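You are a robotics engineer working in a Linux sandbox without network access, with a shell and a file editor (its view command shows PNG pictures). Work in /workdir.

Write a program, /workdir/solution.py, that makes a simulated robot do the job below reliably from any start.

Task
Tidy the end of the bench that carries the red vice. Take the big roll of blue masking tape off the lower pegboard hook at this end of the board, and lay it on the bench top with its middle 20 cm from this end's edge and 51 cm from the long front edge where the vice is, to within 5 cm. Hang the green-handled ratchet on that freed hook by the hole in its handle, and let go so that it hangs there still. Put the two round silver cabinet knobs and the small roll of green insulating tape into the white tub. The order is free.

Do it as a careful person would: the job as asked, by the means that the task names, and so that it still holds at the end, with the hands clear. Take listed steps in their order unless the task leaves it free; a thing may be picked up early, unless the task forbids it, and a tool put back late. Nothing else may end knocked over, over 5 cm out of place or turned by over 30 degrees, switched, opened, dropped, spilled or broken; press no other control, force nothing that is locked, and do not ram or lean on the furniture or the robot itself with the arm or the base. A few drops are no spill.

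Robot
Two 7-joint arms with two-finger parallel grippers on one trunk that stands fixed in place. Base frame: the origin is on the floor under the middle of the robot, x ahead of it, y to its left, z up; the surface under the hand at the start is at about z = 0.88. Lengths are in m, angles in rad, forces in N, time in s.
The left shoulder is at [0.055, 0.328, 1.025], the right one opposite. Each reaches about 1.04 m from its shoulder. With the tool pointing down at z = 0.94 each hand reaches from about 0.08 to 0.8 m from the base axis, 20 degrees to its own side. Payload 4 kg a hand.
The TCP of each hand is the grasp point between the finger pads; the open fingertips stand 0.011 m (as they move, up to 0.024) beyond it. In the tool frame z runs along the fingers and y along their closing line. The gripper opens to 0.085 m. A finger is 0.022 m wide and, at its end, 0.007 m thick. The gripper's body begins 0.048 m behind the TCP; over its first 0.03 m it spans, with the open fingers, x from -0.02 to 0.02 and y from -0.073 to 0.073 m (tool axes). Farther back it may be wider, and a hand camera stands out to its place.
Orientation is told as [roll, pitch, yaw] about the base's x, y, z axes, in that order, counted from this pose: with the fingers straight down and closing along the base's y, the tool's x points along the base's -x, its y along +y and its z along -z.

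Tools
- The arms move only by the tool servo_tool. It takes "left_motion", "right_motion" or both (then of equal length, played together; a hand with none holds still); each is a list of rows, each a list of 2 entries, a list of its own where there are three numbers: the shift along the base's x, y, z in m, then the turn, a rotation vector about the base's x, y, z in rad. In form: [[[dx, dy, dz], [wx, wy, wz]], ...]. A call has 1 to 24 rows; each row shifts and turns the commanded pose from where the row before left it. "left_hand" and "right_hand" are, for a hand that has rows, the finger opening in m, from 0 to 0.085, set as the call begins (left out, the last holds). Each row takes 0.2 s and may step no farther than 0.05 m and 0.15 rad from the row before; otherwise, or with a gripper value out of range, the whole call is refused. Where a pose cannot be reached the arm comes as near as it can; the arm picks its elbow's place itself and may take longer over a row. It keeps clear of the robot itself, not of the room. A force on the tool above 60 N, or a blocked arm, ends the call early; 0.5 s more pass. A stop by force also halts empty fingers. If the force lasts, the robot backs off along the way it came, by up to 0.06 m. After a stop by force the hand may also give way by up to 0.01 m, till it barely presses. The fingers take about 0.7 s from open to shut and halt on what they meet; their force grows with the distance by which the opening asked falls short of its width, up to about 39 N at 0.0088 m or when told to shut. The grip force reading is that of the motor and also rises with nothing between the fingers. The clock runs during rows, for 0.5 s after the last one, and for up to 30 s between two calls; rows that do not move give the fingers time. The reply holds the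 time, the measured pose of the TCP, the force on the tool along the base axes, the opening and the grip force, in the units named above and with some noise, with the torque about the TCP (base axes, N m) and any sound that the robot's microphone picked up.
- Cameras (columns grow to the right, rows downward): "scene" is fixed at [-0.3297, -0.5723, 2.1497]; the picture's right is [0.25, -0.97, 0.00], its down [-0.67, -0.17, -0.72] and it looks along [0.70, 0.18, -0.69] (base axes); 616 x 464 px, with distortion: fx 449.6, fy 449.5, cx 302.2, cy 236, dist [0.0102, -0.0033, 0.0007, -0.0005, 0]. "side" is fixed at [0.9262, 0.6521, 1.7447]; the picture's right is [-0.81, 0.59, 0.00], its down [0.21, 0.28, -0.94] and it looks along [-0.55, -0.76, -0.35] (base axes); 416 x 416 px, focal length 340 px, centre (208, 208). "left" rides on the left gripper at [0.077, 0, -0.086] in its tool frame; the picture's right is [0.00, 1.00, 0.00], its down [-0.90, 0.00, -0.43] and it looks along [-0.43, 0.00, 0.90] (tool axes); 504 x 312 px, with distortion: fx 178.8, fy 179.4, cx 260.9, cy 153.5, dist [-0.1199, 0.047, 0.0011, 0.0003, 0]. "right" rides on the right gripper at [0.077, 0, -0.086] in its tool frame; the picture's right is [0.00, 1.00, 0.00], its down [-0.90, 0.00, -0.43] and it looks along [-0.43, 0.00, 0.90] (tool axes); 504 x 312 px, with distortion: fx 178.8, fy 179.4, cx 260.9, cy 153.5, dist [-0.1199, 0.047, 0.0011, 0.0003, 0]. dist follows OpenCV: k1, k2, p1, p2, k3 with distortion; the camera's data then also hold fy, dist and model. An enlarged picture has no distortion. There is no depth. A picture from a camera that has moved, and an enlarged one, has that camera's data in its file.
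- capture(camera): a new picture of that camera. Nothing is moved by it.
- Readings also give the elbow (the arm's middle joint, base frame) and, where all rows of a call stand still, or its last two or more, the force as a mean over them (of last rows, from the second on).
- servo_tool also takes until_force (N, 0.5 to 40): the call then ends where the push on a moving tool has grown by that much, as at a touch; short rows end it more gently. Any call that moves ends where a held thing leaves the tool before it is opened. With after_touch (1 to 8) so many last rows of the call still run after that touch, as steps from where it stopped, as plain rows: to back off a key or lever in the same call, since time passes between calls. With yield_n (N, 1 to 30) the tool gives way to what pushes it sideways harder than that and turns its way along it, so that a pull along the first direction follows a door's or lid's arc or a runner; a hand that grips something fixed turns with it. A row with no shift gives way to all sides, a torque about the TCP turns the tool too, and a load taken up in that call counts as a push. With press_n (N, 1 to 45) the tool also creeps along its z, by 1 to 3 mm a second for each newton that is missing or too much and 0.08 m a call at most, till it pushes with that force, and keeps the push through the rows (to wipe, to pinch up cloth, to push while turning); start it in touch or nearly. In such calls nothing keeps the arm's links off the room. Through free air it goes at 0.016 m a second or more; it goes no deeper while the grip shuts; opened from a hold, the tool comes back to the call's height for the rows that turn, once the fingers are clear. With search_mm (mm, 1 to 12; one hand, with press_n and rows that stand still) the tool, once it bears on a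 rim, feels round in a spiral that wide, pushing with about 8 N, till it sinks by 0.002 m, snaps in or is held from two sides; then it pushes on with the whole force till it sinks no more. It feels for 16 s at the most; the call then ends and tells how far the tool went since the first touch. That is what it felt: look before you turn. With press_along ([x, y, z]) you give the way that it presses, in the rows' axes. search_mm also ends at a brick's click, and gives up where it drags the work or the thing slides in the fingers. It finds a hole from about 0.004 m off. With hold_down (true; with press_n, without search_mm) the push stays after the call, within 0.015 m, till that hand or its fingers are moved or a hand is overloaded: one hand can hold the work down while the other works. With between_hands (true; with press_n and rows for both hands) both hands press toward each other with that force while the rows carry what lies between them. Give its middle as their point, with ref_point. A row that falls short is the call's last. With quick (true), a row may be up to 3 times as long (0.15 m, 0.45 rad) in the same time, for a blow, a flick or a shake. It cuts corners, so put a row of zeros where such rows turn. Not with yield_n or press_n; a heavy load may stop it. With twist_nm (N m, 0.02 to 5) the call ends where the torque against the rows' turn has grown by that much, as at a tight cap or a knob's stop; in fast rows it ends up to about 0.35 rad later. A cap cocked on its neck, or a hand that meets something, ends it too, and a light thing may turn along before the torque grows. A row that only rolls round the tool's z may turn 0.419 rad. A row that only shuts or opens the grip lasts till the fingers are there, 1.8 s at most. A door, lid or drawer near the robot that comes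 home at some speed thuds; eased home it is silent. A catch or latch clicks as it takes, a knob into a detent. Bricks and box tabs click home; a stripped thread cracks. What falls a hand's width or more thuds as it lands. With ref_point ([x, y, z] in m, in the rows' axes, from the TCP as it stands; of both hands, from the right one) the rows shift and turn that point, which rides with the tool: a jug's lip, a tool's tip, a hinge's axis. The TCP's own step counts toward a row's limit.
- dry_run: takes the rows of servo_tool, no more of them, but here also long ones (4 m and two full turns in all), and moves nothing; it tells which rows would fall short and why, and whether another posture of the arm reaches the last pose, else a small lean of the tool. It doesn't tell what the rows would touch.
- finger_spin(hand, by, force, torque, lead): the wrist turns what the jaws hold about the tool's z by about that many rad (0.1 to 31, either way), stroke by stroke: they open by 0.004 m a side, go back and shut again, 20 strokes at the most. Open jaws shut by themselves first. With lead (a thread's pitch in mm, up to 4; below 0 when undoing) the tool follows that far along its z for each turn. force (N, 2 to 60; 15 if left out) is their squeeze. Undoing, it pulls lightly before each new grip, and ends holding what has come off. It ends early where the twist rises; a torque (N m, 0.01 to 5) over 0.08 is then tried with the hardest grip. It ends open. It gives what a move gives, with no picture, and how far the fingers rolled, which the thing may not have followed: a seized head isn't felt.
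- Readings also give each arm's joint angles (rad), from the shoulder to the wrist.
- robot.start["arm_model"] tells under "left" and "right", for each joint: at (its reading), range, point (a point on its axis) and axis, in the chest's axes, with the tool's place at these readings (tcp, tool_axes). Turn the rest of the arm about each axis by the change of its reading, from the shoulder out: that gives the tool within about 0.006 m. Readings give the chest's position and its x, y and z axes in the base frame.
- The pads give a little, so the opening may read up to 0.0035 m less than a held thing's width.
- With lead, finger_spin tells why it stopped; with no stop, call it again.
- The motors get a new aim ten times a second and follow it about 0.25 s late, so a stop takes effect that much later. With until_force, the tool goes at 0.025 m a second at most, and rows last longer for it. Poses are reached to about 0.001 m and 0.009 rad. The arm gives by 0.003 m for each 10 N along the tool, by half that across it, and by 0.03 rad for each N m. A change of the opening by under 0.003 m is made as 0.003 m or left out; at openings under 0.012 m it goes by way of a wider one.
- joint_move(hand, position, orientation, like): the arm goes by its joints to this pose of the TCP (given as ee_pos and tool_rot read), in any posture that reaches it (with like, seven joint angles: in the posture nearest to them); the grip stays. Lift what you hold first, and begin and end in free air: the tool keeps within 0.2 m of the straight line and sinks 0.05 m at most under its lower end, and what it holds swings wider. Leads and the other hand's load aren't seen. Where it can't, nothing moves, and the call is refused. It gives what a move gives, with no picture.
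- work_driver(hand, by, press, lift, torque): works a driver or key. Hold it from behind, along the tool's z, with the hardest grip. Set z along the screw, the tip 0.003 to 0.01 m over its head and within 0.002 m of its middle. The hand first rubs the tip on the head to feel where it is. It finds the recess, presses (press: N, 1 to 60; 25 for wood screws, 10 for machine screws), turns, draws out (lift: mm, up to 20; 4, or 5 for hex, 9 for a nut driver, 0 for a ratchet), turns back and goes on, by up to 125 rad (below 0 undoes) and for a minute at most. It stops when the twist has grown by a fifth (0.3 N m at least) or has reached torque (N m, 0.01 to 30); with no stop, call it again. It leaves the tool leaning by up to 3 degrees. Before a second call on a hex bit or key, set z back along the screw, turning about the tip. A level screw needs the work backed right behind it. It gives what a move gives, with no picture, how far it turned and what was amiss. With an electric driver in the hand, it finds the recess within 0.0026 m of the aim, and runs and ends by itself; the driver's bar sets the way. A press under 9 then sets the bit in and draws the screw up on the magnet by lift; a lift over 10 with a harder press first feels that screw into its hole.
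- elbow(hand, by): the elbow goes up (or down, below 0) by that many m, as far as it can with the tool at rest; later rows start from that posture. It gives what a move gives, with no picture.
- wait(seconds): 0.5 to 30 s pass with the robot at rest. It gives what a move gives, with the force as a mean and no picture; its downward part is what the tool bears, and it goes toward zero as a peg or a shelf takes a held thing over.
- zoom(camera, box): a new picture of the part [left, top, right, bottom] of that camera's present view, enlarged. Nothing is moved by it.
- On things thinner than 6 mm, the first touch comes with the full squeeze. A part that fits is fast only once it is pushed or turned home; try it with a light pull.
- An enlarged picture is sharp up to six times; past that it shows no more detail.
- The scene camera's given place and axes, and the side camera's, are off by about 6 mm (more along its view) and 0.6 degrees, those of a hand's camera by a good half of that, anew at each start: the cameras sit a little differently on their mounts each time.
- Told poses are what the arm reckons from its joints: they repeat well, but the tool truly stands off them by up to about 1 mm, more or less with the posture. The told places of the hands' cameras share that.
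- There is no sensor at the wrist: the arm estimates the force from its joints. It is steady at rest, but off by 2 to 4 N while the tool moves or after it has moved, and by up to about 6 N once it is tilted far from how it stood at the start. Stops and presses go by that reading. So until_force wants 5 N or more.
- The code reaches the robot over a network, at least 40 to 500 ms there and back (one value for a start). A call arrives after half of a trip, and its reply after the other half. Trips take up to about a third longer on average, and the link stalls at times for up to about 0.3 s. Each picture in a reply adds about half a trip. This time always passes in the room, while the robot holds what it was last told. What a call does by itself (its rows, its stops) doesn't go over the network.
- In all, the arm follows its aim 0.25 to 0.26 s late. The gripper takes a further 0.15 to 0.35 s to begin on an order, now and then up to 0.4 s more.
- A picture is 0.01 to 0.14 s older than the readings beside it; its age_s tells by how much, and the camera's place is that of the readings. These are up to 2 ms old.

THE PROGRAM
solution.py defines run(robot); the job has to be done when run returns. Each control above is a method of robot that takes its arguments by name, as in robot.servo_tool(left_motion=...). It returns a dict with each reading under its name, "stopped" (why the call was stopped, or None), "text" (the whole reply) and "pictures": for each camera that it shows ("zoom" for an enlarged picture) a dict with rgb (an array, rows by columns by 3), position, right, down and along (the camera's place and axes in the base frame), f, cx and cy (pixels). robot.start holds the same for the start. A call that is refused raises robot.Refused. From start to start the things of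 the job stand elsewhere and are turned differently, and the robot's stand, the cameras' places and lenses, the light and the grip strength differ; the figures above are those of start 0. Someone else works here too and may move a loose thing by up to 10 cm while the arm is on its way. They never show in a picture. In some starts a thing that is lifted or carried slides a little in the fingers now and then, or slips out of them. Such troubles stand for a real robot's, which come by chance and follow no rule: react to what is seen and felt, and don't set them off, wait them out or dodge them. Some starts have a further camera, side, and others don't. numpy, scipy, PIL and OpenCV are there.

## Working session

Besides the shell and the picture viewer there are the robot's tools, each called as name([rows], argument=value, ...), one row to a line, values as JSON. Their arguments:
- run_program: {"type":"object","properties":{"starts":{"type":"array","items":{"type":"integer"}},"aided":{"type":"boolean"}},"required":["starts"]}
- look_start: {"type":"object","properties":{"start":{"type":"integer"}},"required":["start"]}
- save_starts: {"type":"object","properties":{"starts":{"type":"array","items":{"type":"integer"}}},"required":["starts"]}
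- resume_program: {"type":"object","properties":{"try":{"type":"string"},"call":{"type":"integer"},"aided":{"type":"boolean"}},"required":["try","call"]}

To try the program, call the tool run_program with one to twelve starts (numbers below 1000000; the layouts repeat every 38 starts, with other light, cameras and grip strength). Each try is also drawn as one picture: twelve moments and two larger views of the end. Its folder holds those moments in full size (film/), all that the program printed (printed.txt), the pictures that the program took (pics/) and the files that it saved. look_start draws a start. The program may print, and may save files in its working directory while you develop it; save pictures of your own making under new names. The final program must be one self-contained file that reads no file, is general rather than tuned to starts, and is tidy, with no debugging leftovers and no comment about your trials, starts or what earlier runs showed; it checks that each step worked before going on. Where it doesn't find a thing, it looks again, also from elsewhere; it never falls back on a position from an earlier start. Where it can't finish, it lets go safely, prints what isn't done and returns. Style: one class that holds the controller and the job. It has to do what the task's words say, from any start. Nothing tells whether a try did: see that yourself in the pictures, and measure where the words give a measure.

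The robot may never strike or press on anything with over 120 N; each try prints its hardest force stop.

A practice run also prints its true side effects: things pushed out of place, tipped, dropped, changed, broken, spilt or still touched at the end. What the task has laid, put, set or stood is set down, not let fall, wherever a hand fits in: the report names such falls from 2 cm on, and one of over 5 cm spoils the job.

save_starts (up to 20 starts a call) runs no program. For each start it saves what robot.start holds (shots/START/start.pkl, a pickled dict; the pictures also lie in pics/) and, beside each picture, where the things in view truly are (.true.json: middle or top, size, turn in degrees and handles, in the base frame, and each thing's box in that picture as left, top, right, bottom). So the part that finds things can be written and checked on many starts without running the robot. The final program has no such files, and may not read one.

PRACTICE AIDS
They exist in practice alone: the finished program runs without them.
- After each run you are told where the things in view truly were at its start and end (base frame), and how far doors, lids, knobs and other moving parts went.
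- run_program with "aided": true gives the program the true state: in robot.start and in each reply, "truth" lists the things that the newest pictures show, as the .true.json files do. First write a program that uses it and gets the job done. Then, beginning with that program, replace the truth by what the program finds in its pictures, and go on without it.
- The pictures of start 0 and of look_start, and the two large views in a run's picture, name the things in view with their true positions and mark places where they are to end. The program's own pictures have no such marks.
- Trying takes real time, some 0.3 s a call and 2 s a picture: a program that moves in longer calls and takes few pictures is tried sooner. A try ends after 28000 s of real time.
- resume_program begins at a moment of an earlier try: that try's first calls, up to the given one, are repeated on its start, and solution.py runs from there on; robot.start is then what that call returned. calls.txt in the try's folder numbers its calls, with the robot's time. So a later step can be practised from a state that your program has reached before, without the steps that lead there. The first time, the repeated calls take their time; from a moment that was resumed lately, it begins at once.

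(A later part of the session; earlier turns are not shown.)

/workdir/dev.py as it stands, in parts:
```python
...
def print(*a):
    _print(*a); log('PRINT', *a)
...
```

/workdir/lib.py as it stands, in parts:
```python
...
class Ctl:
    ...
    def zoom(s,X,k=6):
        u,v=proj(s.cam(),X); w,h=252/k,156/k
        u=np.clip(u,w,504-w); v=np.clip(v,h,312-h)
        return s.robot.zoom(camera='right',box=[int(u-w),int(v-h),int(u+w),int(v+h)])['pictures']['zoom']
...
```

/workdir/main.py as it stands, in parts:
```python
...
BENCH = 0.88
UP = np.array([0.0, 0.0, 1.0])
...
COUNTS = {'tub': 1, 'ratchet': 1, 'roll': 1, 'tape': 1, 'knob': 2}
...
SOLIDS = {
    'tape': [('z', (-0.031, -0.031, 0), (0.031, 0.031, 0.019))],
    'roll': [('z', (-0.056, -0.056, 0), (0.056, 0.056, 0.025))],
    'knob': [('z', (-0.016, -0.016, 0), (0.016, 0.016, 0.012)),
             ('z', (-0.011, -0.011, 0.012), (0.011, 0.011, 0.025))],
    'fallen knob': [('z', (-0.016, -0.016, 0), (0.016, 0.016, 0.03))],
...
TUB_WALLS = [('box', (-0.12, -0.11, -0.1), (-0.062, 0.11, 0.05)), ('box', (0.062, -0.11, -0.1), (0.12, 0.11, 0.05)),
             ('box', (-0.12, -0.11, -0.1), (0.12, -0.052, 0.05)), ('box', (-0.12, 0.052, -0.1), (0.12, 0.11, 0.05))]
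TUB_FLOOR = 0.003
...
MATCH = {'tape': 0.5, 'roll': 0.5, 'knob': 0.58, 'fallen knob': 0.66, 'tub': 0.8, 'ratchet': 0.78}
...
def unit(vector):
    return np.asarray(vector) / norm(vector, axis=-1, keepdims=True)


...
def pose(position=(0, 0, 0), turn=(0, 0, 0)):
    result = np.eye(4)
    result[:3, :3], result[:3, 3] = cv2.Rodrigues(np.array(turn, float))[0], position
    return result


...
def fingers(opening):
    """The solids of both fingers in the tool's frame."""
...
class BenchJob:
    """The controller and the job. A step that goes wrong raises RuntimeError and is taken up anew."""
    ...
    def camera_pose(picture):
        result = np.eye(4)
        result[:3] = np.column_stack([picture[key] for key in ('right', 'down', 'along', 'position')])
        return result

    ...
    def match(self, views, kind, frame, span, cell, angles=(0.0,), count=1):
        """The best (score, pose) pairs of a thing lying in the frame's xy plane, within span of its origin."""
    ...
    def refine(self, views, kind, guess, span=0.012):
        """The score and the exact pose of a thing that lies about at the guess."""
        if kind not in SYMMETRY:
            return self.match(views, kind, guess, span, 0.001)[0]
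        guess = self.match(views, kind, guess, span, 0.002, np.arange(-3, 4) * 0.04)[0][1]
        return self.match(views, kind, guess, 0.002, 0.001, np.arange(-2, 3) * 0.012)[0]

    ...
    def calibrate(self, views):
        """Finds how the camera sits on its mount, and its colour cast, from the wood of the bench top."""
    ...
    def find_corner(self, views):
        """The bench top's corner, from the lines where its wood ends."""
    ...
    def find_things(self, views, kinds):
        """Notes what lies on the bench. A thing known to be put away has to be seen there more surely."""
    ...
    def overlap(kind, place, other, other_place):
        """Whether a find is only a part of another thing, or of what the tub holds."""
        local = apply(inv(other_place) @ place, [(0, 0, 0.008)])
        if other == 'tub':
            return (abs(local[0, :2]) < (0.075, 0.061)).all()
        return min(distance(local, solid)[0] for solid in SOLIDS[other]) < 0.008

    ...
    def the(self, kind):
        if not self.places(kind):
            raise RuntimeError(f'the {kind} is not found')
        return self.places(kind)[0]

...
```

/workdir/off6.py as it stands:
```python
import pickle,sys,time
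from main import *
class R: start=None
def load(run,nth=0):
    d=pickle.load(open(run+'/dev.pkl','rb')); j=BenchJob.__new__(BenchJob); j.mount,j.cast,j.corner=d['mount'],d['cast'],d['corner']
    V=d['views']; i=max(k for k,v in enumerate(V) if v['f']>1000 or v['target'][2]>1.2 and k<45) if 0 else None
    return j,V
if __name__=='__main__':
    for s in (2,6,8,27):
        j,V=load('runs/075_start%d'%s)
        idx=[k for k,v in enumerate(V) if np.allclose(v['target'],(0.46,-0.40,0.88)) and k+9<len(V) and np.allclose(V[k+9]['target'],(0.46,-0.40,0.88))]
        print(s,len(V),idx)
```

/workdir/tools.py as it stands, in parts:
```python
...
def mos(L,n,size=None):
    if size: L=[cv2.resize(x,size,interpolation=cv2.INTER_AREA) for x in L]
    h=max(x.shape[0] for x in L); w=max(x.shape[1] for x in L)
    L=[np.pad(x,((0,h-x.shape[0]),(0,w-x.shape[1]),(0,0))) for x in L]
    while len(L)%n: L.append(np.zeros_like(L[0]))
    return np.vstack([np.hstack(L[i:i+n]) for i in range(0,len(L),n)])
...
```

View /workdir/tmp.png

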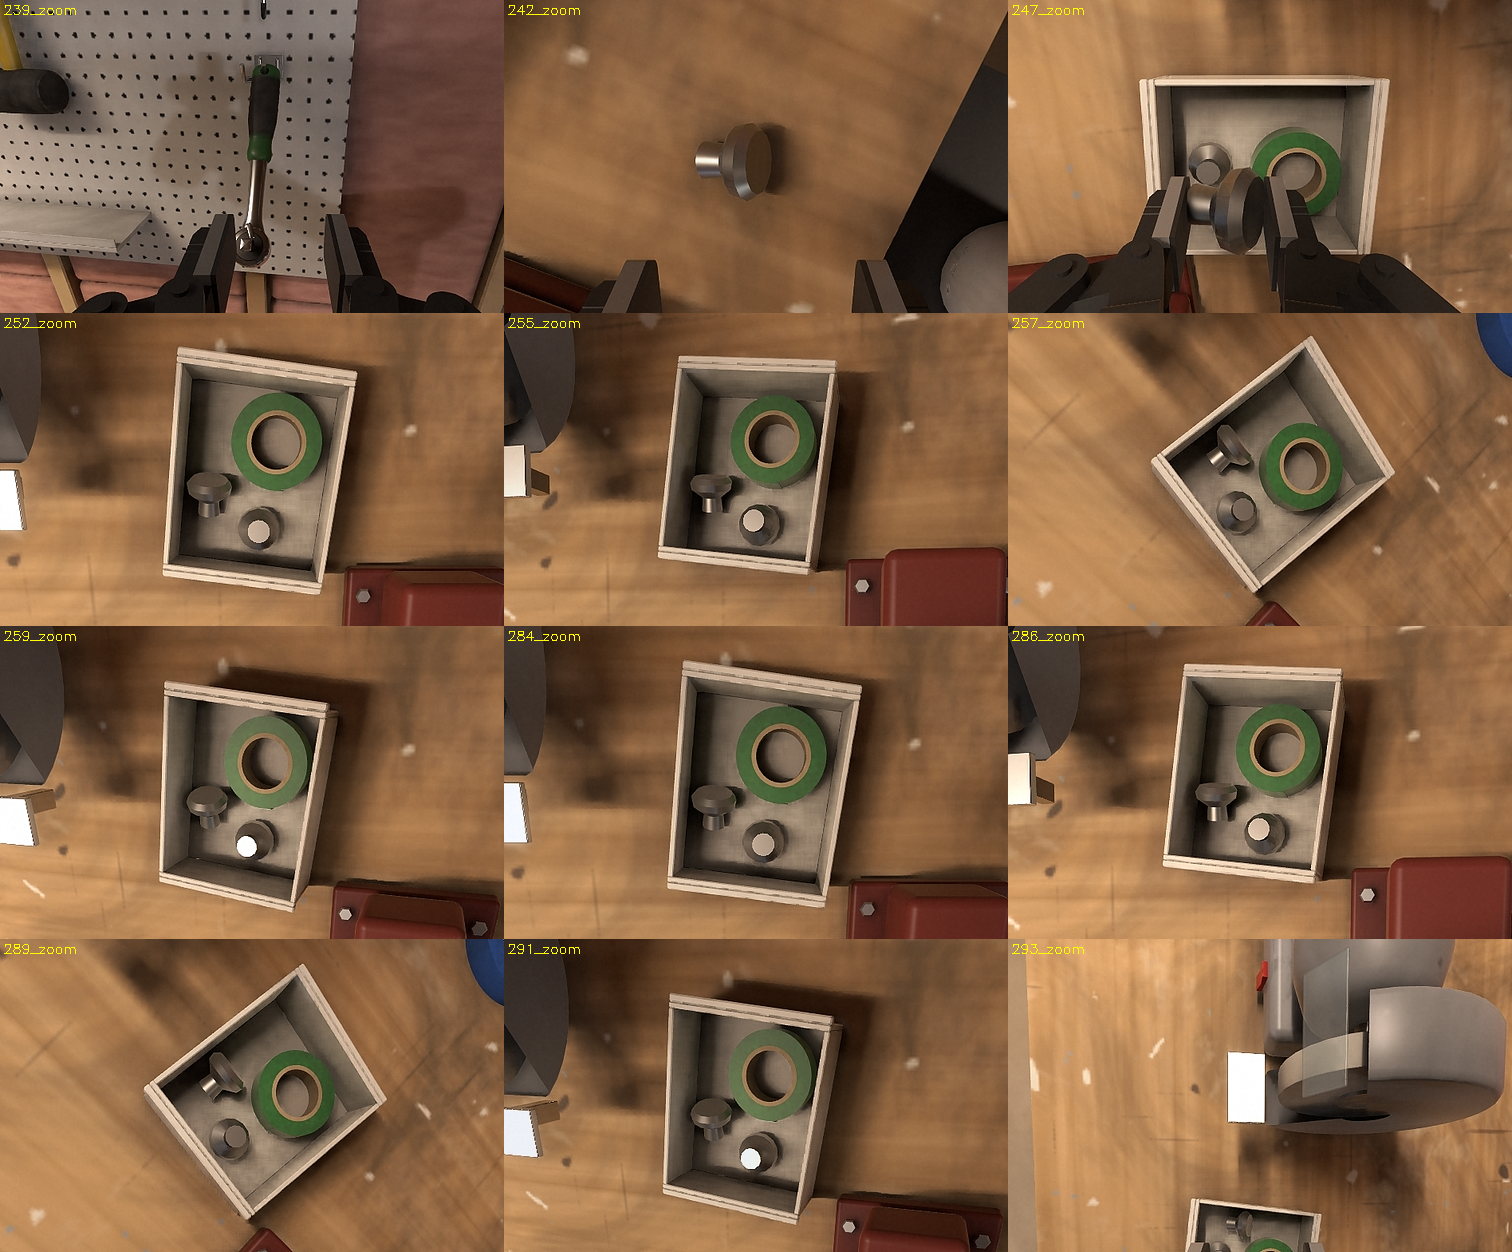

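```bash
cd /workdir; cat runs/076_start251/pics/252_zoom.json; cat > off7.py <<'EOF'
# offline job from a final-form run's pics
import json,glob,cv2,numpy as np,sys
from main import *
def pic(f):
    p=json.load(open(f[:-4]+'.json')); p['rgb']=cv2.imread(f)[...,::-1].copy(); return p
def view(j,f,opening=0.037):
    p=pic(f); told=BenchJob.camera_pose(p); tool=told@inv(j.lens_pose)
    return {'rgb':p['rgb'],'f':p['f'],'centre':np.array([p['cx'],p['cy']]),'told':told,'camera':told@j.mount,'cover':[(tool,s) for s in fingers(opening)],'name':f[-12:-9]}
def job(run):
    j=BenchJob.__new__(BenchJob); j.mount=np.eye(4); j.cast=np.zeros(3); j.things=[]; j.in_tub=[]; j.held=None; j.hung=None; j.failed=[]
    lp=np.eye(4); lp[:3]=np.column_stack([(0,1,0),unit((-0.9,0,-0.43)),unit((-0.43,0,0.9)),(0.077,0,-0.086)]); j.lens_pose=lp
    F=sorted(glob.glob(run+'/pics/*zoom.png')); V=[view(j,f,0.085) for f in F[:10]]
    j.calibrate(V); j.corner=j.find_corner(V); return j,V
if __name__=='__main__':
    run='runs/076_start251'; j,V=job(run); j.find_things(V,COUNTS); print(j.corner,[(k,p[:3,3].round(3)) for k,p in j.things])
    for names in ((252,255,257,259),(284,286,289,291)):
        W=[view(j,run+'/pics/%03d_zoom.png'%n) for n in names]
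        for n in range(1,5):
            sc,tub=j.refine(W[:n],'tub',j.the('tub'))
            for kind,span in (('knob',(0.048,0.038)),('fallen knob',(0.048,0.038))):
                print(n,kind,[(round(float(s),2),((inv(tub)@p)[:2,3]*1000).round().tolist()) for s,p in j.match(W[:n],kind,tub@pose(TUB_FLOOR*UP),span,0.001,count=4)])
EOF
python3 off7.py
```

```text
{"position": [0.4686, -0.3434, 1.2696], "right": [-1.0, 0.0004, -0.0008], "down": [0.0001, 0.9526, 0.3042], "along": [0.0009, 0.3042, -0.9526], "f": 502.7, "cx": 257.9, "cy": 330.8, "age_s": 0.047}[ 0.201 -0.113  0.88 ] [('tub', array([ 0.467, -0.344,  0.88 ])), ('ratchet', array([ 0.38 , -0.491,  0.88 ])), ('tape', array([ 0.444, -0.2  ,  0.88 ])), ('knob', array([ 0.237, -0.501,  0.88 ])), ('knob', array([ 0.282, -0.573,  0.88 ]))]
1 knob [(0.81, [-30.0, 18.0]), (0.78, [33.0, 8.0]), (0.44, [42.0, -19.0]), (0.41, [39.0, 37.0])]
1 fallen knob [(0.63, [32.0, 9.0]), (0.63, [-28.0, 12.0]), (0.45, [47.0, -38.0]), (0.42, [-48.0, -37.0])]
2 knob [(0.79, [34.0, 7.0]), (0.74, [-28.0, 18.0]), (0.39, [43.0, -20.0]), (0.35, [16.0, 38.0])]
2 fallen knob [(0.85, [33.0, 9.0]), (0.64, [-27.0, 11.0]), (0.58, [16.0, -35.0]), (0.53, [-47.0, -14.0])]
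3 knob [(0.78, [34.0, 7.0]), (0.7, [-28.0, 18.0]), (0.38, [43.0, -21.0]), (0.35, [13.0, 38.0])]
3 fallen knob [(0.9, [35.0, 9.0]), (0.6, [16.0, -35.0]), (0.57, [-27.0, 10.0]), (0.49, [48.0, -38.0])]
4 knob [(0.78, [34.0, 7.0]), (0.64, [-27.0, 15.0]), (0.37, [43.0, -21.0]), (0.34, [12.0, 38.0])]
4 fallen knob [(0.91, [35.0, 9.0]), (0.62, [16.0, -38.0]), (0.47, [45.0, -38.0]), (0.46, [-27.0, 11.0])]
1 knob [(0.83, [-30.0, 17.0]), (0.79, [33.0, 7.0]), (0.44, [42.0, -21.0]), (0.4, [39.0, 36.0])]
1 fallen knob [(0.63, [-27.0, 11.0]), (0.63, [32.0, 9.0]), (0.44, [44.0, -38.0]), (0.41, [46.0, 38.0])]
2 knob [(0.82, [34.0, 7.0]), (0.75, [-28.0, 17.0]), (0.38, [43.0, -20.0]), (0.36, [16.0, 38.0])]
2 fallen knob [(0.83, [33.0, 9.0]), (0.63, [-27.0, 10.0]), (0.57, [15.0, -34.0]), (0.51, [-46.0, -11.0])]
3 knob [(0.79, [34.0, 7.0]), (0.7, [-28.0, 17.0]), (0.36, [43.0, -21.0]), (0.35, [12.0, 38.0])]
3 fallen knob [(0.9, [35.0, 8.0]), (0.59, [15.0, -34.0]), (0.57, [-27.0, 10.0]), (0.51, [45.0, -38.0])]
4 knob [(0.79, [34.0, 7.0]), (0.65, [-27.0, 15.0]), (0.35, [43.0, -21.0]), (0.35, [12.0, 38.0])]
4 fallen knob [(0.91, [35.0, 8.0]), (0.6, [15.0, -35.0]), (0.49, [45.0, -38.0]), (0.47, [-26.0, 11.0])]
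```

```bash
cd /workdir; grep -H "^TUB" runs/0[5-7]*/log.txt | python3 -c "
import sys,re
for l in sys.stdin:
    m=re.search(r'knob(\[.*?\]) fallen knob(\[.*?\]) (.*)',l)
    if not m: continue
    k,f=eval(m[1]),eval(m[2]); n=m[3].count('knob')
    print(l.split('/')[1], l.split()[2], k,f,m[3])
" > tmp.txt; wc -l tmp.txt; python3 - <<'EOF'
import pickle,glob,numpy as np
out=[]
for d in sorted(glob.glob('/workdir/runs/0[5-7]*/dev.pkl')):
    run=d[:-8]
    try: L=[l for l in open(run+'/log.txt') if l.startswith('TUB view')]
    except: continue
    if not L or int(run.split('/')[-1][:3])<56: continue
    V=pickle.load(open(d,'rb'))['views']
    for l in L:
        i=int(l.split()[2]); n=1
        while n<4 and abs(V[i-n]['f']-V[i]['f'])<20 and np.linalg.norm(V[i-n]['target']-V[i]['target'])<0.012 and abs(V[i-n]['target'][2]-0.88)<1e-6 and abs(V[i-n]['told'][2,3]-1.27)<0.01: n+=1
        if n>1: print(run.split('/')[-1],n,l.strip()[4:])
EOF
```

```text
253 tmp.txt
056_start104 4 view 25 (0.5294 -0.3074 0.8800) yaw -71.4 tape[0.0, 0.0, 0.0, 0.0] knob[0.3, 0.27, 0.25, 0.24] fallen knob[0.55, 0.54, 0.4, 0.34] []
056_start104 2 view 42 (0.5290 -0.3065 0.8800) yaw -71.3 tape[0.89, 0.13, 0.12, -0.0] knob[0.79, 0.66, 0.4, 0.33] fallen knob[0.8, 0.71, 0.57, 0.45] [('tape', [29.0, 16.0]), ('knob', [-34.0, 15.0]), ('knob', [-14.0, -27.0])]
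056_start117 4 view 25 (0.6740 -0.2330 0.8800) yaw 1.1 tape[0.0, 0.0, 0.0, 0.0] knob[0.28, 0.27, 0.26, 0.23] fallen knob[0.4, 0.38, 0.31, 0.3] []
056_start117 2 view 42 (0.6740 -0.2321 0.8800) yaw 0.4 tape[0.94, 0.13, 0.12, 0.0] knob[0.88, 0.73, 0.36, 0.32] fallen knob[0.99, 0.66, 0.59, 0.44] [('tape', [-23.0, -17.0]), ('knob', [-2.0, 29.0]), ('knob', [39.0, -7.0])]
056_start122 4 view 24 (0.4170 -0.3650 0.8800) yaw 56.1 tape[0.0, 0.0, 0.0, 0.0] knob[0.28, 0.28, 0.27, 0.25] fallen knob[0.46, 0.41, 0.41, 0.35] []
056_start122 2 view 41 (0.4170 -0.3650 0.8800) yaw 56.1 tape[0.94, 0.14, 0.12, -0.04] knob[0.77, 0.73, 0.4, 0.38] fallen knob[0.91, 0.69, 0.69, 0.48] [('tape', [-22.0, 14.0]), ('knob', [31.0, 6.0]), ('knob', [-3.0, -28.0])]
056_start130 4 view 25 (0.6347 -0.3101 0.8800) yaw 26.3 tape[0.0, 0.0, 0.0, 0.0] knob[0.3, 0.26, 0.24, 0.23] fallen knob[0.46, 0.37, 0.31, 0.3] []
056_start130 2 view 39 (0.6334 -0.3096 0.8800) yaw 26.3 tape[0.91, 0.14, 0.13, 0.01] knob[0.75, 0.44, 0.32, 0.3] fallen knob[0.82, 0.62, 0.43, 0.32] [('tape', [-23.0, -17.0]), ('knob', [25.0, -6.0])]
056_start130 2 view 43 (0.6348 -0.3101 0.8800) yaw 26.3 tape[0.91, 0.14, 0.13, -0.01] knob[0.75, 0.4, 0.36, 0.33] fallen knob[0.8, 0.69, 0.62, 0.44] [('tape', [-24.0, -17.0]), ('knob', [25.0, -6.0]), ('knob', [1.0, 33.0])]
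063_start212 4 view 80 (0.6404 -0.3208 0.8800) yaw 9.1 tape[0.85, 0.12, 0.12, -0.04] knob[0.78, 0.65, 0.34, 0.33] fallen knob[0.94, 0.5, 0.48, 0.44] [('tape', [-26.0, -15.0]), ('knob', [34.0, -6.0])]
063_start212 4 view 102 (0.6403 -0.3208 0.8800) yaw 9.2 tape[0.86, 0.12, 0.12, -0.04] knob[0.77, 0.64, 0.36, 0.33] fallen knob[0.94, 0.5, 0.48, 0.44] [('tape', [-26.0, -15.0]), ('knob', [34.0, -5.0])]
063_start212 2 view 113 (0.6394 -0.3210 0.8800) yaw 8.6 tape[0.95, 0.13, 0.12, -0.03] knob[0.78, 0.7, 0.44, 0.37] fallen knob[0.88, 0.83, 0.6, 0.53] [('tape', [-25.0, -16.0]), ('knob', [35.0, -6.0]), ('knob', [0.0, 27.0])]
064_start24 4 view 51 (0.5772 -0.3460 0.8800) yaw 8.8 tape[0.86, 0.14, 0.12, -0.03] knob[0.66, 0.36, 0.36, 0.33] fallen knob[0.55, 0.44, 0.44, 0.42] [('tape', [22.0, -8.0])]
064_start24 2 view 65 (0.5772 -0.3460 0.8800) yaw 8.8 tape[0.87, 0.16, 0.13, -0.03] knob[0.79, 0.68, 0.52, 0.4] fallen knob[0.8, 0.73, 0.59, 0.46] [('tape', [22.0, -8.0]), ('knob', [-11.0, 31.0]), ('knob', [-42.0, 12.0])]
065_start228 4 view 41 (0.4997 -0.3831 0.8800) yaw -84.1 tape[0.83, 0.13, 0.12, 0.01] knob[0.82, 0.63, 0.31, 0.28] fallen knob[1.0, 0.45, 0.42, 0.41] [('tape', [26.0, 16.0]), ('knob', [-35.0, 7.0])]
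065_start228 3 view 70 (0.4997 -0.3831 0.8800) yaw -84.1 tape[0.92, 0.13, 0.13, 0.01] knob[0.81, 0.69, 0.34, 0.33] fallen knob[0.91, 0.66, 0.46, 0.44] [('tape', [26.0, 16.0]), ('knob', [-35.0, 7.0]), ('knob', [-19.0, -37.0])]
065_start232 4 view 27 (0.7542 -0.2679 0.8800) yaw -84.0 tape[0.82, 0.12, 0.12, -0.0] knob[0.65, 0.3, 0.3, 0.29] fallen knob[0.47, 0.42, 0.39, 0.35] [('tape', [24.0, 16.0])]
065_start232 2 view 41 (0.7563 -0.2677 0.8800) yaw -84.6 tape[0.86, 0.13, 0.13, -0.04] knob[0.8, 0.7, 0.42, 0.39] fallen knob[0.84, 0.7, 0.57, 0.35] [('tape', [25.0, 16.0]), ('knob', [7.0, -28.0]), ('knob', [-30.0, -8.0])]
066_start3 4 view 24 (0.6750 -0.2350 0.8800) yaw 1.1 tape[0.0, 0.0, 0.0, 0.0] knob[0.29, 0.27, 0.26, 0.24] fallen knob[0.4, 0.39, 0.31, 0.3] []
066_start3 4 view 45 (0.6750 -0.2350 0.8800) yaw 0.5 tape[0.0, 0.0, 0.0, 0.0] knob[0.29, 0.26, 0.25, 0.24] fallen knob[0.42, 0.41, 0.32, 0.3] []
066_start3 4 view 66 (0.6750 -0.2350 0.8800) yaw 0.6 tape[0.0, 0.0, 0.0, 0.0] knob[0.3, 0.25, 0.25, 0.25] fallen knob[0.42, 0.4, 0.32, 0.31] []
066_start3 4 view 110 (0.6750 -0.2340 0.8800) yaw 0.8 tape[0.0, 0.0, 0.0, 0.0] knob[0.87, 0.82, 0.3, 0.29] fallen knob[1.12, 1.04, 0.4, 0.38] [('knob', [4.0, 23.0]), ('knob', [33.0, -15.0])]
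066_start3 4 view 131 (0.6750 -0.2340 0.8800) yaw 0.9 tape[0.0, 0.0, 0.0, 0.0] knob[0.88, 0.79, 0.31, 0.28] fallen knob[1.13, 1.05, 0.38, 0.38] [('knob', [4.0, 23.0]), ('knob', [33.0, -15.0])]
066_start3 4 view 152 (0.6750 -0.2340 0.8800) yaw 0.4 tape[0.0, 0.0, 0.0, 0.0] knob[0.86, 0.8, 0.3, 0.3] fallen knob[1.1, 1.05, 0.39, 0.36] [('knob', [4.0, 23.0]), ('knob', [33.0, -15.0])]
066_start3 4 view 173 (0.6750 -0.2340 0.8800) yaw 0.5 tape[0.0, 0.0, 0.0, 0.0] knob[0.87, 0.8, 0.29, 0.29] fallen knob[1.13, 1.05, 0.41, 0.36] [('knob', [4.0, 23.0]), ('knob', [33.0, -15.0])]
066_start3 4 view 194 (0.6750 -0.2340 0.8800) yaw 0.6 tape[0.0, 0.0, 0.0, 0.0] knob[0.88, 0.81, 0.31, 0.29] fallen knob[1.12, 1.05, 0.4, 0.39] [('knob', [4.0, 23.0]), ('knob', [33.0, -15.0])]
066_start3 4 view 215 (0.6750 -0.2340 0.8800) yaw 0.8 tape[0.0, 0.0, 0.0, 0.0] knob[0.87, 0.81, 0.3, 0.3] fallen knob[1.11, 1.06, 0.42, 0.38] [('knob', [4.0, 23.0]), ('knob', [33.0, -15.0])]
070_start3 4 view 13 (0.6750 -0.2340 0.8800) yaw 0.5 tape[0.0, 0.0, 0.0, 0.0] knob[0.28, 0.28, 0.27, 0.26] fallen knob[0.4, 0.39, 0.31, 0.31] []
```

```bash
cd /workdir; cat e_tip.py; echo ------; cat e_tip2.py; echo -----; cat e_drop.py
```

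```text
def EXPERIMENT(j):
    rng = np.random.default_rng(int(abs(j.lens['f']) * 1e4) % 100000)
    j.unwind(); j.survey(); data = {'before': len(j.views)}
    for place in list(j.places('knob')):
        try:
            lean = -0.6
            hold = backed(tool_pose((0.01 * np.sin(lean), 0, 0.0025 + 0.011 * abs(np.sin(lean))), 0, lean), fingertip(0.032))
            j.pick('knob', place, hold, *j.plan_pick('knob', place, hold)[0][1:])
            tools = [tool_pose(p[:3, 3] + 0.05 * UP, h, 1.1) for p in j.bench_places([0]) for h in (-2.2, -1.6, -1.0, -0.4, 0.2)]
            tools = np.array([t for t in tools if reachable(t) and reachable(pose(0.12 * UP) @ t)])
            room = gaps(tools, body(0.045, j.held), j.obstacles()).min(1)
            t = tools[rng.choice(np.argsort(-room)[:max(3, int((room > 0.04).sum()))])]
            j.travel(pose(0.12 * UP) @ t); j.move(t); j.held = None; j.set_fingers(0.06); j.move(pose(0.12 * UP) @ t)
            j.things.append(('knob', pose((t @ pose((0, 0, 0.02)))[:3, 3] * (1, 1, 0) + BENCH * UP)))
        except Exception as e: print('exp', e)
    j.unwind(); data['a'] = len(j.views); j.look_around(STATIONS); data['b'] = len(j.views); j.look_around(MORE_STATIONS); data['c'] = len(j.views)
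    j.unwind(); truth = [t for t in j.robot.capture(camera='right')['truth'] if 'knob' in str(t)]
    if not data.get('printed'): print(str(truth[0])[:300])
    data['truth'] = truth; data['close'] = []
    for t in truth:
        c = np.array(t['centre']); place = pose((*c[:2], BENCH))
        for hold in (j.holds('knob')[k] for k in (0, 0, 2)):
            plans = j.plan_pick('knob', place, hold)
            if plans:
                _, st, out = plans[rng.integers(len(plans))]
                try: j.travel(pose(out[1]) @ st @ hold, 0.041); j.look(place[:3, 3] + 0.015 * UP, 3); data['close'].append((len(j.views) - 1, c))
                except Exception as e: print('exp', e)
    pickle.dump(data, open('tip.pkl', 'wb'))
------
def EXPERIMENT(j):
    rng = np.random.default_rng(int(abs(j.lens['f']) * 1e4) % 100000)
    j.unwind(); j.survey()
    for place in list(j.places('knob')):
        try:
            lean = -0.6
            hold = backed(tool_pose((0.01 * np.sin(lean), 0, 0.0015 + 0.011 * abs(np.sin(lean))), 0, lean), fingertip(0.032))
            j.pick('knob', place, hold, *j.plan_pick('knob', place, hold)[0][1:])
            tools = [tool_pose(p[:3, 3] + 0.026 * UP, h, 1.17) for p in j.bench_places([0]) for h in (-2.2, -1.6, -1.0, -0.4, 0.2)]
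            tools = np.array([t for t in tools if reachable(t) and reachable(pose(0.12 * UP) @ t)])
            room = gaps(tools, body(0.045, j.held), j.obstacles()).min(1)
            t = tools[rng.choice(np.argsort(-room)[:max(3, int((room > 0.04).sum()))])]
            j.travel(pose(0.12 * UP) @ t); j.move(pose(0.02 * UP) @ t); j.move(t, touch=6); j.held = None; j.set_fingers(0.04); j.set_fingers(0.06); j.move(pose(0.12 * UP) @ t)
            j.things.append(('knob', pose((t @ pose((0, 0, 0.02)))[:3, 3] * (1, 1, 0) + BENCH * UP)))
        except Exception as e: print('exp', e)
    j.ratchet_ready = j.roll_laid = lambda: True; j.hung = pose((0, 0, 3)); j.forget = lambda k: k == 'ratchet' or BenchJob.forget(j, k)
    hung = j.hung; missing = j.missing; j.missing = lambda k: (not j.places(k)) if k == 'ratchet' else missing(k)
    global TRIES; TRIES = 5
    j.work()
-----
def EXPERIMENT(j):
    def sv():
        j.unwind(); j.survey()
    sv()
    for h in (0.3,0.45,0.6,0.35,0.7):
        for _ in range(4):
            try:
                if j.ratchet_ready() and j.places('ratchet'):
                    plan=j.hanging_pick(); j.unwind(); j.pick('ratchet',j.the('ratchet'),HANGING_HOLD,*plan); break
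                j.deliver('ratchet')
            except RuntimeError as e:
                log('TROUBLE',e); j.attempt(j.set_aside); sv()
        else:
            print('stuck'); return
        a=j.aim[:3,3]; b=j.corner+(0.2,-0.42,0.72); f=(h-0.08)/0.64
        j.move(tool_pose(a+(b-a)*f,TO_BOARD,np.radians(55+45*f)))
        j.held=None; j.set_fingers(0.04); j.robot.wait(seconds=1.5); n=len(LOG); sv()
        sc=[l for l in LOG[n:] if l.startswith('SCORES')][-1].split('ratchet')[1].split(']')[0]
        if not j.places('ratchet'): print(h,'not found',sc); return
        p=j.the('ratchet'); v=j.look_from(j.station(p[:3,3]+(-0.03,0.02,0.3),p[:3,3]),p[:3,3],2); v['drop']=h
        print(h,sc,(p[:2,3]-j.corner[:2]).round(2))
```

```bash
cd /workdir; cat > off8.py <<'EOF'
import pickle,glob,re,numpy as np,sys,os
from main import *
import off7
if not os.path.exists('tubsets.pkl'):
    sets=[]
    for d in sorted(glob.glob('runs/0[5-7]*/dev.pkl')):
        run=d[:-8]
        if int(run[5:8])<56: continue
        L=[l for l in open(run+'/log.txt') if l.startswith('TUB view')]
        if not L: continue
        D=pickle.load(open(d,'rb')); V=D['views']; k=0
        for l in L:
            i=int(l.split()[2]); n=1
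            while n<4 and abs(V[i-n]['f']-V[i]['f'])<20 and norm(V[i-n]['target']-V[i]['target'])<0.012 and abs(V[i-n]['target'][2]-0.88)<1e-6 and abs(V[i-n]['told'][2,3]-1.27)<0.01: n+=1
            if n>1 and not (run.endswith('066_start3') and i not in (24,110)):
                m=re.search(r'\((\S+) (\S+) \S+\) yaw (\S+)',l); tub=pose((float(m[1]),float(m[2]),BENCH),np.radians(float(m[3]))*UP)
                sets.append((run[5:]+':%d'%i,V[i-n+1:i+1],tub,D['cast'],D['corner'],eval(l[l.rindex('] [')+2:])))
    run='runs/076_start251'; j,V=off7.job(run); j.find_things(V,COUNTS)
    W=[off7.view(j,run+'/pics/%03d_zoom.png'%n) for n in (252,255,257,259)]
    sets.append(('251',W,j.refine(W,'tub',j.the('tub'))[1],j.cast,j.corner,[('tape',[-28,18]),('knob',[34,7]),('knob',[15,-35])]))
    pickle.dump(sets,open('tubsets.pkl','wb'))
sets=pickle.load(open('tubsets.pkl','rb'))
WALLS=[(s,(*lo[:2],0),hi) for s,lo,hi in TUB_WALLS]
def test(mode):
    T,G=[],[]
    for name,V,tub,cast,corner,truth in sets:
        j=BenchJob.__new__(BenchJob); j.cast,j.corner=cast,corner; line=name
        for n in range(2,len(V)+1):
            cover=[(tub,s) for s in WALLS] if 'w' in mode else []
            known=[]
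            for kind,span in (('tape',(0.034,0.024)),('knob',(0.048,0.038))):
                for s,p in j.match(V[:n],kind,tub@pose(TUB_FLOOR*UP),span,0.001,count=4):
                    if s>MATCH[kind] and not any(j.overlap(kind,p,*t) for t in known): known.append((kind,p))
            if 't' in mode: cover+=[(p,s) for k,p in known for s in SOLIDS[k]]
            W=[v|{'cover':v['cover']+cover} for v in V[:n]]
            f=[(s,(inv(tub)@p)[:2,3]*1000) for s,p in j.match(W,'fallen knob',tub@pose(TUB_FLOOR*UP),(0.048,0.038),0.001,count=5) if not any(j.overlap('fallen knob',p,*t) for t in known)]
            tr=[s for s,p in f if any(k=='knob' and norm(p-q)<12 for k,q in truth)]; gh=[s for s,p in f if not any(k=='knob' and norm(p-q)<12 for k,q in truth)]
            line+='  n%d T%s G%.2f'%(n,np.round(tr,2).tolist(),max(gh,default=0)); T+=tr; G+=gh
        print(line)
    print(mode,'true min',np.sort(T)[:5].round(2),'ghost max',np.sort(G)[::-1][:5].round(2))
if __name__=='__main__':
    for m in sys.argv[1:]: test(m)
EOF
python3 off8.py - w wt
```

```text
056_start104:25  n2 T[] G0.50  n3 T[] G0.58  n4 T[] G0.55
056_start104:42  n2 T[0.72] G0.00
056_start117:25  n2 T[] G0.37  n3 T[] G0.38  n4 T[] G0.40
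056_start117:42  n2 T[0.66] G0.44
056_start122:24  n2 T[] G0.40  n3 T[] G0.44  n4 T[] G0.46
056_start122:41  n2 T[0.69] G0.31
056_start130:25  n2 T[] G0.45  n3 T[] G0.45  n4 T[] G0.46
056_start130:39  n2 T[0.82] G0.43
056_start130:43  n2 T[0.8, 0.69] G0.44
063_start212:80  n2 T[] G0.38  n3 T[] G0.38  n4 T[] G0.34
063_start212:102  n2 T[] G0.36  n3 T[] G0.37  n4 T[] G0.34
063_start212:113  n2 T[0.88] G0.42
064_start24:51  n2 T[] G0.43  n3 T[] G0.49  n4 T[] G0.55
064_start24:65  n2 T[0.73] G0.46
065_start228:41  n2 T[] G0.34  n3 T[] G0.38  n4 T[] G0.42
065_start228:70  n2 T[0.56] G0.00  n3 T[0.66] G0.39
065_start232:27  n2 T[] G0.37  n3 T[] G0.39  n4 T[] G0.39
065_start232:41  n2 T[0.7] G0.35
066_start3:24  n2 T[] G0.37  n3 T[] G0.40  n4 T[] G0.40
066_start3:110  n2 T[] G0.41  n3 T[] G0.40  n4 T[] G0.40
070_start3:13  n2 T[] G0.39  n3 T[] G0.41  n4 T[] G0.40
251  n2 T[0.58] G0.41  n3 T[0.6] G0.49  n4 T[0.62] G0.47
- true min [0.56 0.58 0.6  0.62 0.66] ghost max [0.58 0.55 0.55 0.55 0.54]
056_start104:25  n2 T[] G0.49  n3 T[] G0.58  n4 T[] G0.60
056_start104:42  n2 T[0.83] G0.00
056_start117:25  n2 T[] G0.34  n3 T[] G0.39  n4 T[] G0.40
056_start117:42  n2 T[0.72] G0.34
056_start122:24  n2 T[] G0.40  n3 T[] G0.52  n4 T[] G0.55
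056_start122:41  n2 T[0.76] G0.00
056_start130:25  n2 T[] G0.37  n3 T[] G0.43  n4 T[] G0.45
056_start130:39  n2 T[0.82] G0.34
056_start130:43  n2 T[0.8, 0.66] G0.34
063_start212:80  n2 T[] G0.38  n3 T[] G0.36  n4 T[] G0.00
063_start212:102  n2 T[] G0.36  n3 T[] G0.34  n4 T[] G0.00
063_start212:113  n2 T[0.94] G0.35
064_start24:51  n2 T[] G0.53  n3 T[] G0.58  n4 T[] G0.61
064_start24:65  n2 T[0.83] G0.52
065_start228:41  n2 T[] G0.32  n3 T[] G0.33  n4 T[] G0.41
065_start228:70  n2 T[0.65] G0.00  n3 T[0.76] G0.32
065_start232:27  n2 T[] G0.38  n3 T[] G0.41  n4 T[] G0.41
065_start232:41  n2 T[0.76] G0.37
066_start3:24  n2 T[] G0.36  n3 T[] G0.39  n4 T[] G0.40
066_start3:110  n2 T[] G0.39  n3 T[] G0.40  n4 T[] G0.36
070_start3:13  n2 T[] G0.37  n3 T[] G0.38  n4 T[] G0.38
251  n2 T[0.67] G0.37  n3 T[0.67] G0.46  n4 T[0.67] G0.48
w true min [0.65 0.66 0.67 0.67 0.67] ghost max [0.61 0.6  0.58 0.58 0.56]
056_start104:25  n2 T[] G0.49  n3 T[] G0.58  n4 T[] G0.60
056_start104:42  n2 T[0.85] G0.39
056_start117:25  n2 T[] G0.34  n3 T[] G0.39  n4 T[] G0.40
056_start117:42  n2 T[0.74] G0.36
056_start122:24  n2 T[] G0.40  n3 T[] G0.52  n4 T[] G0.55
056_start122:41  n2 T[0.85] G0.43
056_start130:25  n2 T[] G0.37  n3 T[] G0.43  n4 T[] G0.45
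056_start130:39  n2 T[0.85] G0.34
056_start130:43  n2 T[0.81, 0.69] G0.34
063_start212:80  n2 T[] G0.40  n3 T[] G0.41  n4 T[] G0.45
063_start212:102  n2 T[] G0.40  n3 T[] G0.41  n4 T[] G0.45
063_start212:113  n2 T[0.99] G0.38
064_start24:51  n2 T[] G0.53  n3 T[] G0.58  n4 T[] G0.61
064_start24:65  n2 T[0.94] G0.52
065_start228:41  n2 T[] G0.34  n3 T[] G0.42  n4 T[] G0.45
065_start228:70  n2 T[0.66] G0.33  n3 T[0.78] G0.56
065_start232:27  n2 T[] G0.38  n3 T[] G0.41  n4 T[] G0.41
065_start232:41  n2 T[0.8] G0.37
066_start3:24  n2 T[] G0.36  n3 T[] G0.39  n4 T[] G0.40
066_start3:110  n2 T[] G0.33  n3 T[] G0.32  n4 T[] G0.32
070_start3:13  n2 T[] G0.37  n3 T[] G0.38  n4 T[] G0.38
251  n2 T[0.75] G0.37  n3 T[0.75] G0.50  n4 T[0.77] G0.50
wt true min [0.66 0.69 0.74 0.75 0.75] ghost max [0.61 0.6  0.58 0.58 0.56]
```

```bash
cd /workdir
python3 - <<'EOF'
from off6 import *
from tools import mos
L=[]
for s,i in ((2,40),(6,29),(8,59),(27,31)):
    j,V=load('runs/075_start%d'%s)
    for k in (4,5,15): L.append(V[i+k]['rgb'][...,::-1])
cv2.imwrite('tmp.png',mos(L,3))
EOF
for s in 2 6 8 27; do grep -m3 -A0 "forced drop\|^SURVEY" runs/075_start$s/log.txt | cut -c1-260; done
```

```text
SURVEY corner (0.2010 -0.1110 0.8800) tub(0.4620 -0.2720 0.8800) yaw -90.7 ratchet(0.4901 -0.5078 0.8800) yaw 170.6 tape(0.4990 -0.1400 0.8800) yaw -90.0 knob(0.4060 -0.3880 0.8800) yaw -90.0 knob(0.2780 -0.3940 0.8800) yaw -90.0 tub: []
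--
SURVEY corner (0.2010 -0.1110 0.8800) tub(0.4610 -0.2720 0.8800) yaw -90.6 ratchet(0.4902 -0.5079 0.8800) yaw 170.4 knob(0.2640 -0.3130 0.8800) yaw 179.3 tub: ['tape', 'knob']
--
PRINT Trouble: forced drop.
SURVEY corner (0.1990 -0.1090 0.8800) tub(0.6884 -0.2438 0.8800) yaw -40.0 ratchet(0.3804 -0.4802 0.8800) yaw 103.2 tape(0.5470 -0.3470 0.8800) yaw -90.0 knob(0.5290 -0.5060 0.8800) yaw -90.0 knob(0.2920 -0.4770 0.8800) yaw -90.0 tub: []
--
PRINT Trouble: forced drop.
--
SURVEY corner (0.1990 -0.1090 0.8800) tub(0.6884 -0.2438 0.8800) yaw -39.9 ratchet(0.3682 -0.7641 0.8800) yaw 99.2 roll(0.3965 -0.7412 0.8800) yaw -130.0 tub: ['tape', 'knob', 'knob']
SURVEY corner (0.1510 -0.1590 0.8800) tub(0.4170 -0.3650 0.8800) yaw 56.0 ratchet(0.3201 -0.5741 0.8800) yaw 6.7 tape(0.4690 -0.2200 0.8800) yaw -90.0 knob(0.2100 -0.2690 0.8800) yaw -90.0 knob(0.5060 -0.5840 0.8800) yaw -90.0 tub: []
--
SURVEY corner (0.1510 -0.1590 0.8800) tub(0.4176 -0.3642 0.8800) yaw 56.1 ratchet(0.3070 -0.5100 0.8800) yaw 1.1 tub: ['tape', 'knob', 'knob']
--
SURVEY corner (0.1510 -0.1590 0.8800) tub(0.4170 -0.3650 0.8800) yaw 56.1 ratchet(0.4560 -0.6729 0.8800) yaw 90.5 roll(0.3627 -0.6505 0.8800) yaw -33.9 tub: ['tape', 'knob', 'knob']
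SURVEY corner (0.2010 -0.1090 0.8800) tub(0.4361 -0.3679 0.8800) yaw -81.3 ratchet(0.3080 -0.5073 0.8800) yaw -16.2 tape(0.5590 -0.2230 0.8800) yaw -90.0 knob(0.4450 -0.5570 0.8800) yaw -90.0 knob(0.2440 -0.2610 0.8800) yaw -90.0 tub: []
--
SURVEY corner (0.2010 -0.1090 0.8800) tub(0.4361 -0.3678 0.8800) yaw -81.2 ratchet(0.3887 -0.5660 0.8800) yaw 28.6 tub: ['tape', 'knob', 'knob']
--
SURVEY corner (0.2010 -0.1090 0.8800) tub(0.4361 -0.3678 0.8800) yaw -81.8 ratchet(0.5060 -0.6230 0.8800) yaw 88.9 tub: ['tape', 'knob', 'knob']
```

View /workdir/tmp.png

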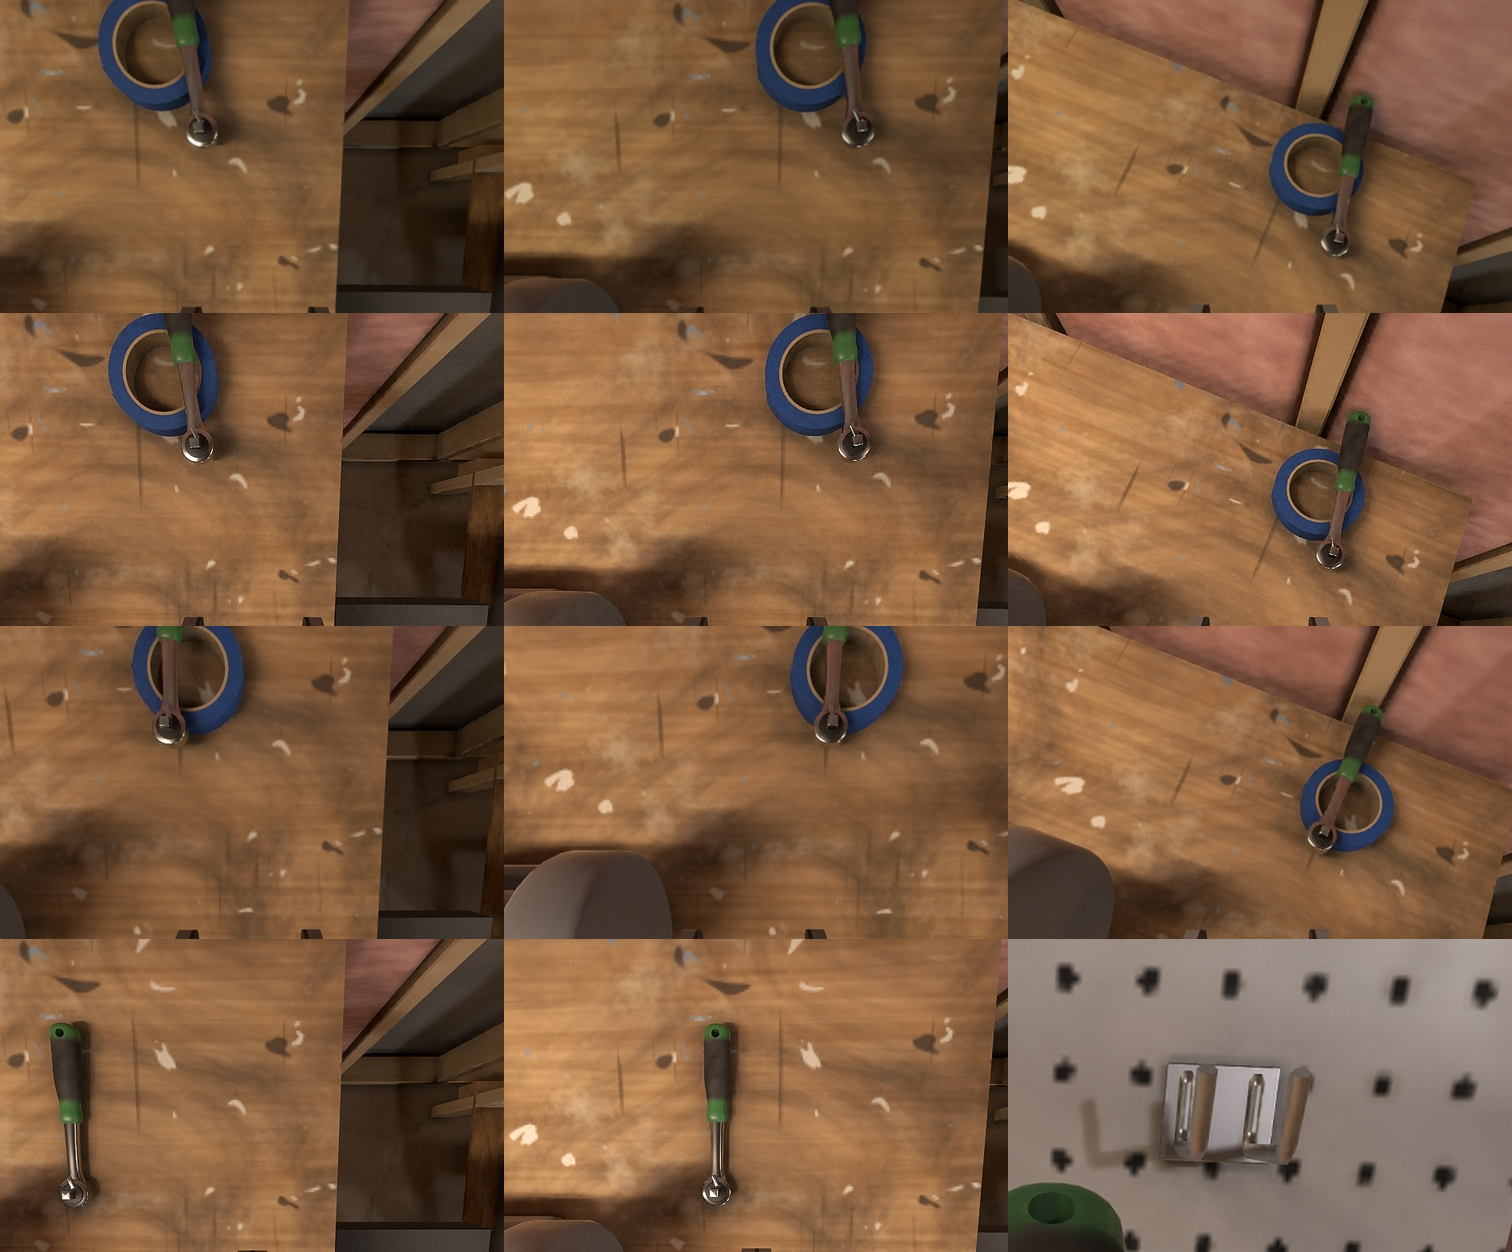

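```bash
cd /workdir; cat ed.py; grep -n "STEP\|PRINT\|SPOT\|HANG\|TRACE" runs/075_start27/log.txt | sed -n 1,40p | cut -c1-150; grep -n "SCORES" runs/075_start8/log.txt | cut -c1-200 | head -12
```

```text
class Ed:
    def __init__(s,f='main.py'): s.f=f; s.s=open(f).read()
    def rep(s,a,b,n=1):
        assert s.s.count(a)==n,(a,s.s.count(a)); s.s=s.s.replace(a,b)
    def between(s,a,b,new):
        i=s.s.index(a); j=s.s.index(b,i); s.s=s.s[:i]+new+s.s[j:]
    def save(s): open(s.f,'w').write(s.s)
13:STEP deliver tape t 33.8
14:STEP pick tape t 33.8
16:SPOT tape view 10 score 0.94 (0.5573 -0.2215 0.8800) yaw -15.0 shift [-1.7  1.5]
20:STEP put  t 77.4
23:SPOT tub view 11 score 1.00 (0.4400 -0.3673 0.8800) yaw -81.3 shift [4.  0.6]
29:STEP deliver knob t 95.2
30:STEP pick knob t 95.2
32:SPOT knob view 13 score 0.82 (0.4436 -0.5570 0.8800) yaw -45.0 shift [-1.4  0. ]
36:STEP put  t 114.8
39:SPOT tub view 14 score 1.08 (0.4364 -0.3699 0.8800) yaw -81.3 shift [ 0.1 -1. ]
45:STEP deliver knob t 129.5
46:STEP pick knob t 129.5
48:SPOT knob view 16 score 0.91 (0.2440 -0.2610 0.8800) yaw 0.0 shift [0. 0.]
52:STEP put  t 149.6
55:SPOT tub view 17 score 1.10 (0.4361 -0.3679 0.8800) yaw -81.3 shift [0. 0.]
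61:STEP deliver ratchet t 165.9
62:STEP pick ratchet t 165.9
64:SPOT ratchet view 19 score 1.10 (0.3060 -0.5067 0.8800) yaw -16.2 shift [-1.9  0.6]
68:STEP put  t 187.8
70:PRINT Trouble: the ratchet slipped from the fingers.
84:STEP deliver ratchet t 229.2
85:STEP pick ratchet t 229.2
87:SPOT ratchet view 30 score 0.84 (0.3896 -0.5655 0.8800) yaw 27.9 shift [0.9 0.5]
91:STEP put  t 259.5
94:PRINT Trouble: the ratchet slipped from the fingers.
109:STEP unhook_roll  t 316.5
118:STEP deliver roll t 339.3
119:STEP put  t 339.3
124:SPOT roll view 44 score 0.81 (0.4010 -0.6170 0.8800) yaw 0.0 shift [0. 2.]
125:STEP hang_ratchet  t 352.6
127:STEP pick ratchet t 356.8
129:SPOT ratchet view 45 score 1.12 (0.5050 -0.6219 0.8800) yaw 89.8 shift [-1.   1.1]
133:STEP thread  t 368.6
137:TRACE prong view 48 1.73 (0.4045 -0.7231 1.6473) shift [1.5 0.9 0.3]
138:PRINT drop mode 1 [ 0.39 -0.54  1.57]
140:PRINT Trouble: forced drop.
162:STEP deliver ratchet t 450.6
163:STEP draw_out ratchet t 450.6
165:SPOT ratchet view 66 score 0.78 (0.3919 -0.7472 0.8800) yaw 94.3 shift [ 4.9 15.8]
166:PRINT Trouble: the ratchet is not where it was seen before.
11:SCORES tub[1.08, 0.69] ratchet[1.12, 0.73] roll[0.0, 0.0] tape[0.87] knob[0.8, 0.6, 0.41]
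81:SCORES tub[1.06, 0.64] ratchet[1.13, 0.67] roll[0.0, 0.0] tape[] knob[0.41, 0.41, 0.37]
122:SCORES tub[1.06, 0.64] ratchet[1.1, 0.6] roll[0.86, 0.09] tape[0.18] knob[0.42, 0.41, 0.38]
146:SCORES tub[1.05, 0.63] ratchet[1.1, 0.62] roll[0.86, 0.08] tape[0.14] knob[0.42, 0.41, 0.39]
185:SCORES tub[1.06, 0.64] ratchet[0.52, 0.46] roll[0.69, 0.17] tape[] knob[0.42, 0.41, 0.38]
193:SCORES tub[1.04, 0.62] ratchet[0.87, 0.54] roll[0.1] tape[0.13] knob[0.42, 0.42, 0.36] fallen knob[0.46]
215:SCORES tub[1.06, 0.64] ratchet[0.46, 0.43] roll[0.69, 0.17] tape[] knob[0.41, 0.41, 0.37]
223:SCORES tub[1.04, 0.62] ratchet[0.86, 0.47] roll[0.1] tape[0.14] knob[0.42, 0.41, 0.34] fallen knob[0.49, 0.48]
245:SCORES tub[1.05, 0.64] ratchet[0.46, 0.43] roll[0.69, 0.17] tape[] knob[0.42, 0.42, 0.38]
253:SCORES tub[1.03, 0.62] ratchet[0.86, 0.46] roll[0.1] tape[0.13] knob[0.41, 0.41, 0.36] fallen knob[0.47, 0.45]
268:SCORES tub[1.05, 0.65] ratchet[0.46, 0.44] roll[0.69, 0.17] tape[] knob[0.42, 0.42, 0.38]
276:SCORES tub[1.04, 0.63] ratchet[0.86, 0.53] roll[0.1] tape[] knob[0.42, 0.42, 0.34] fallen knob[0.47]
```

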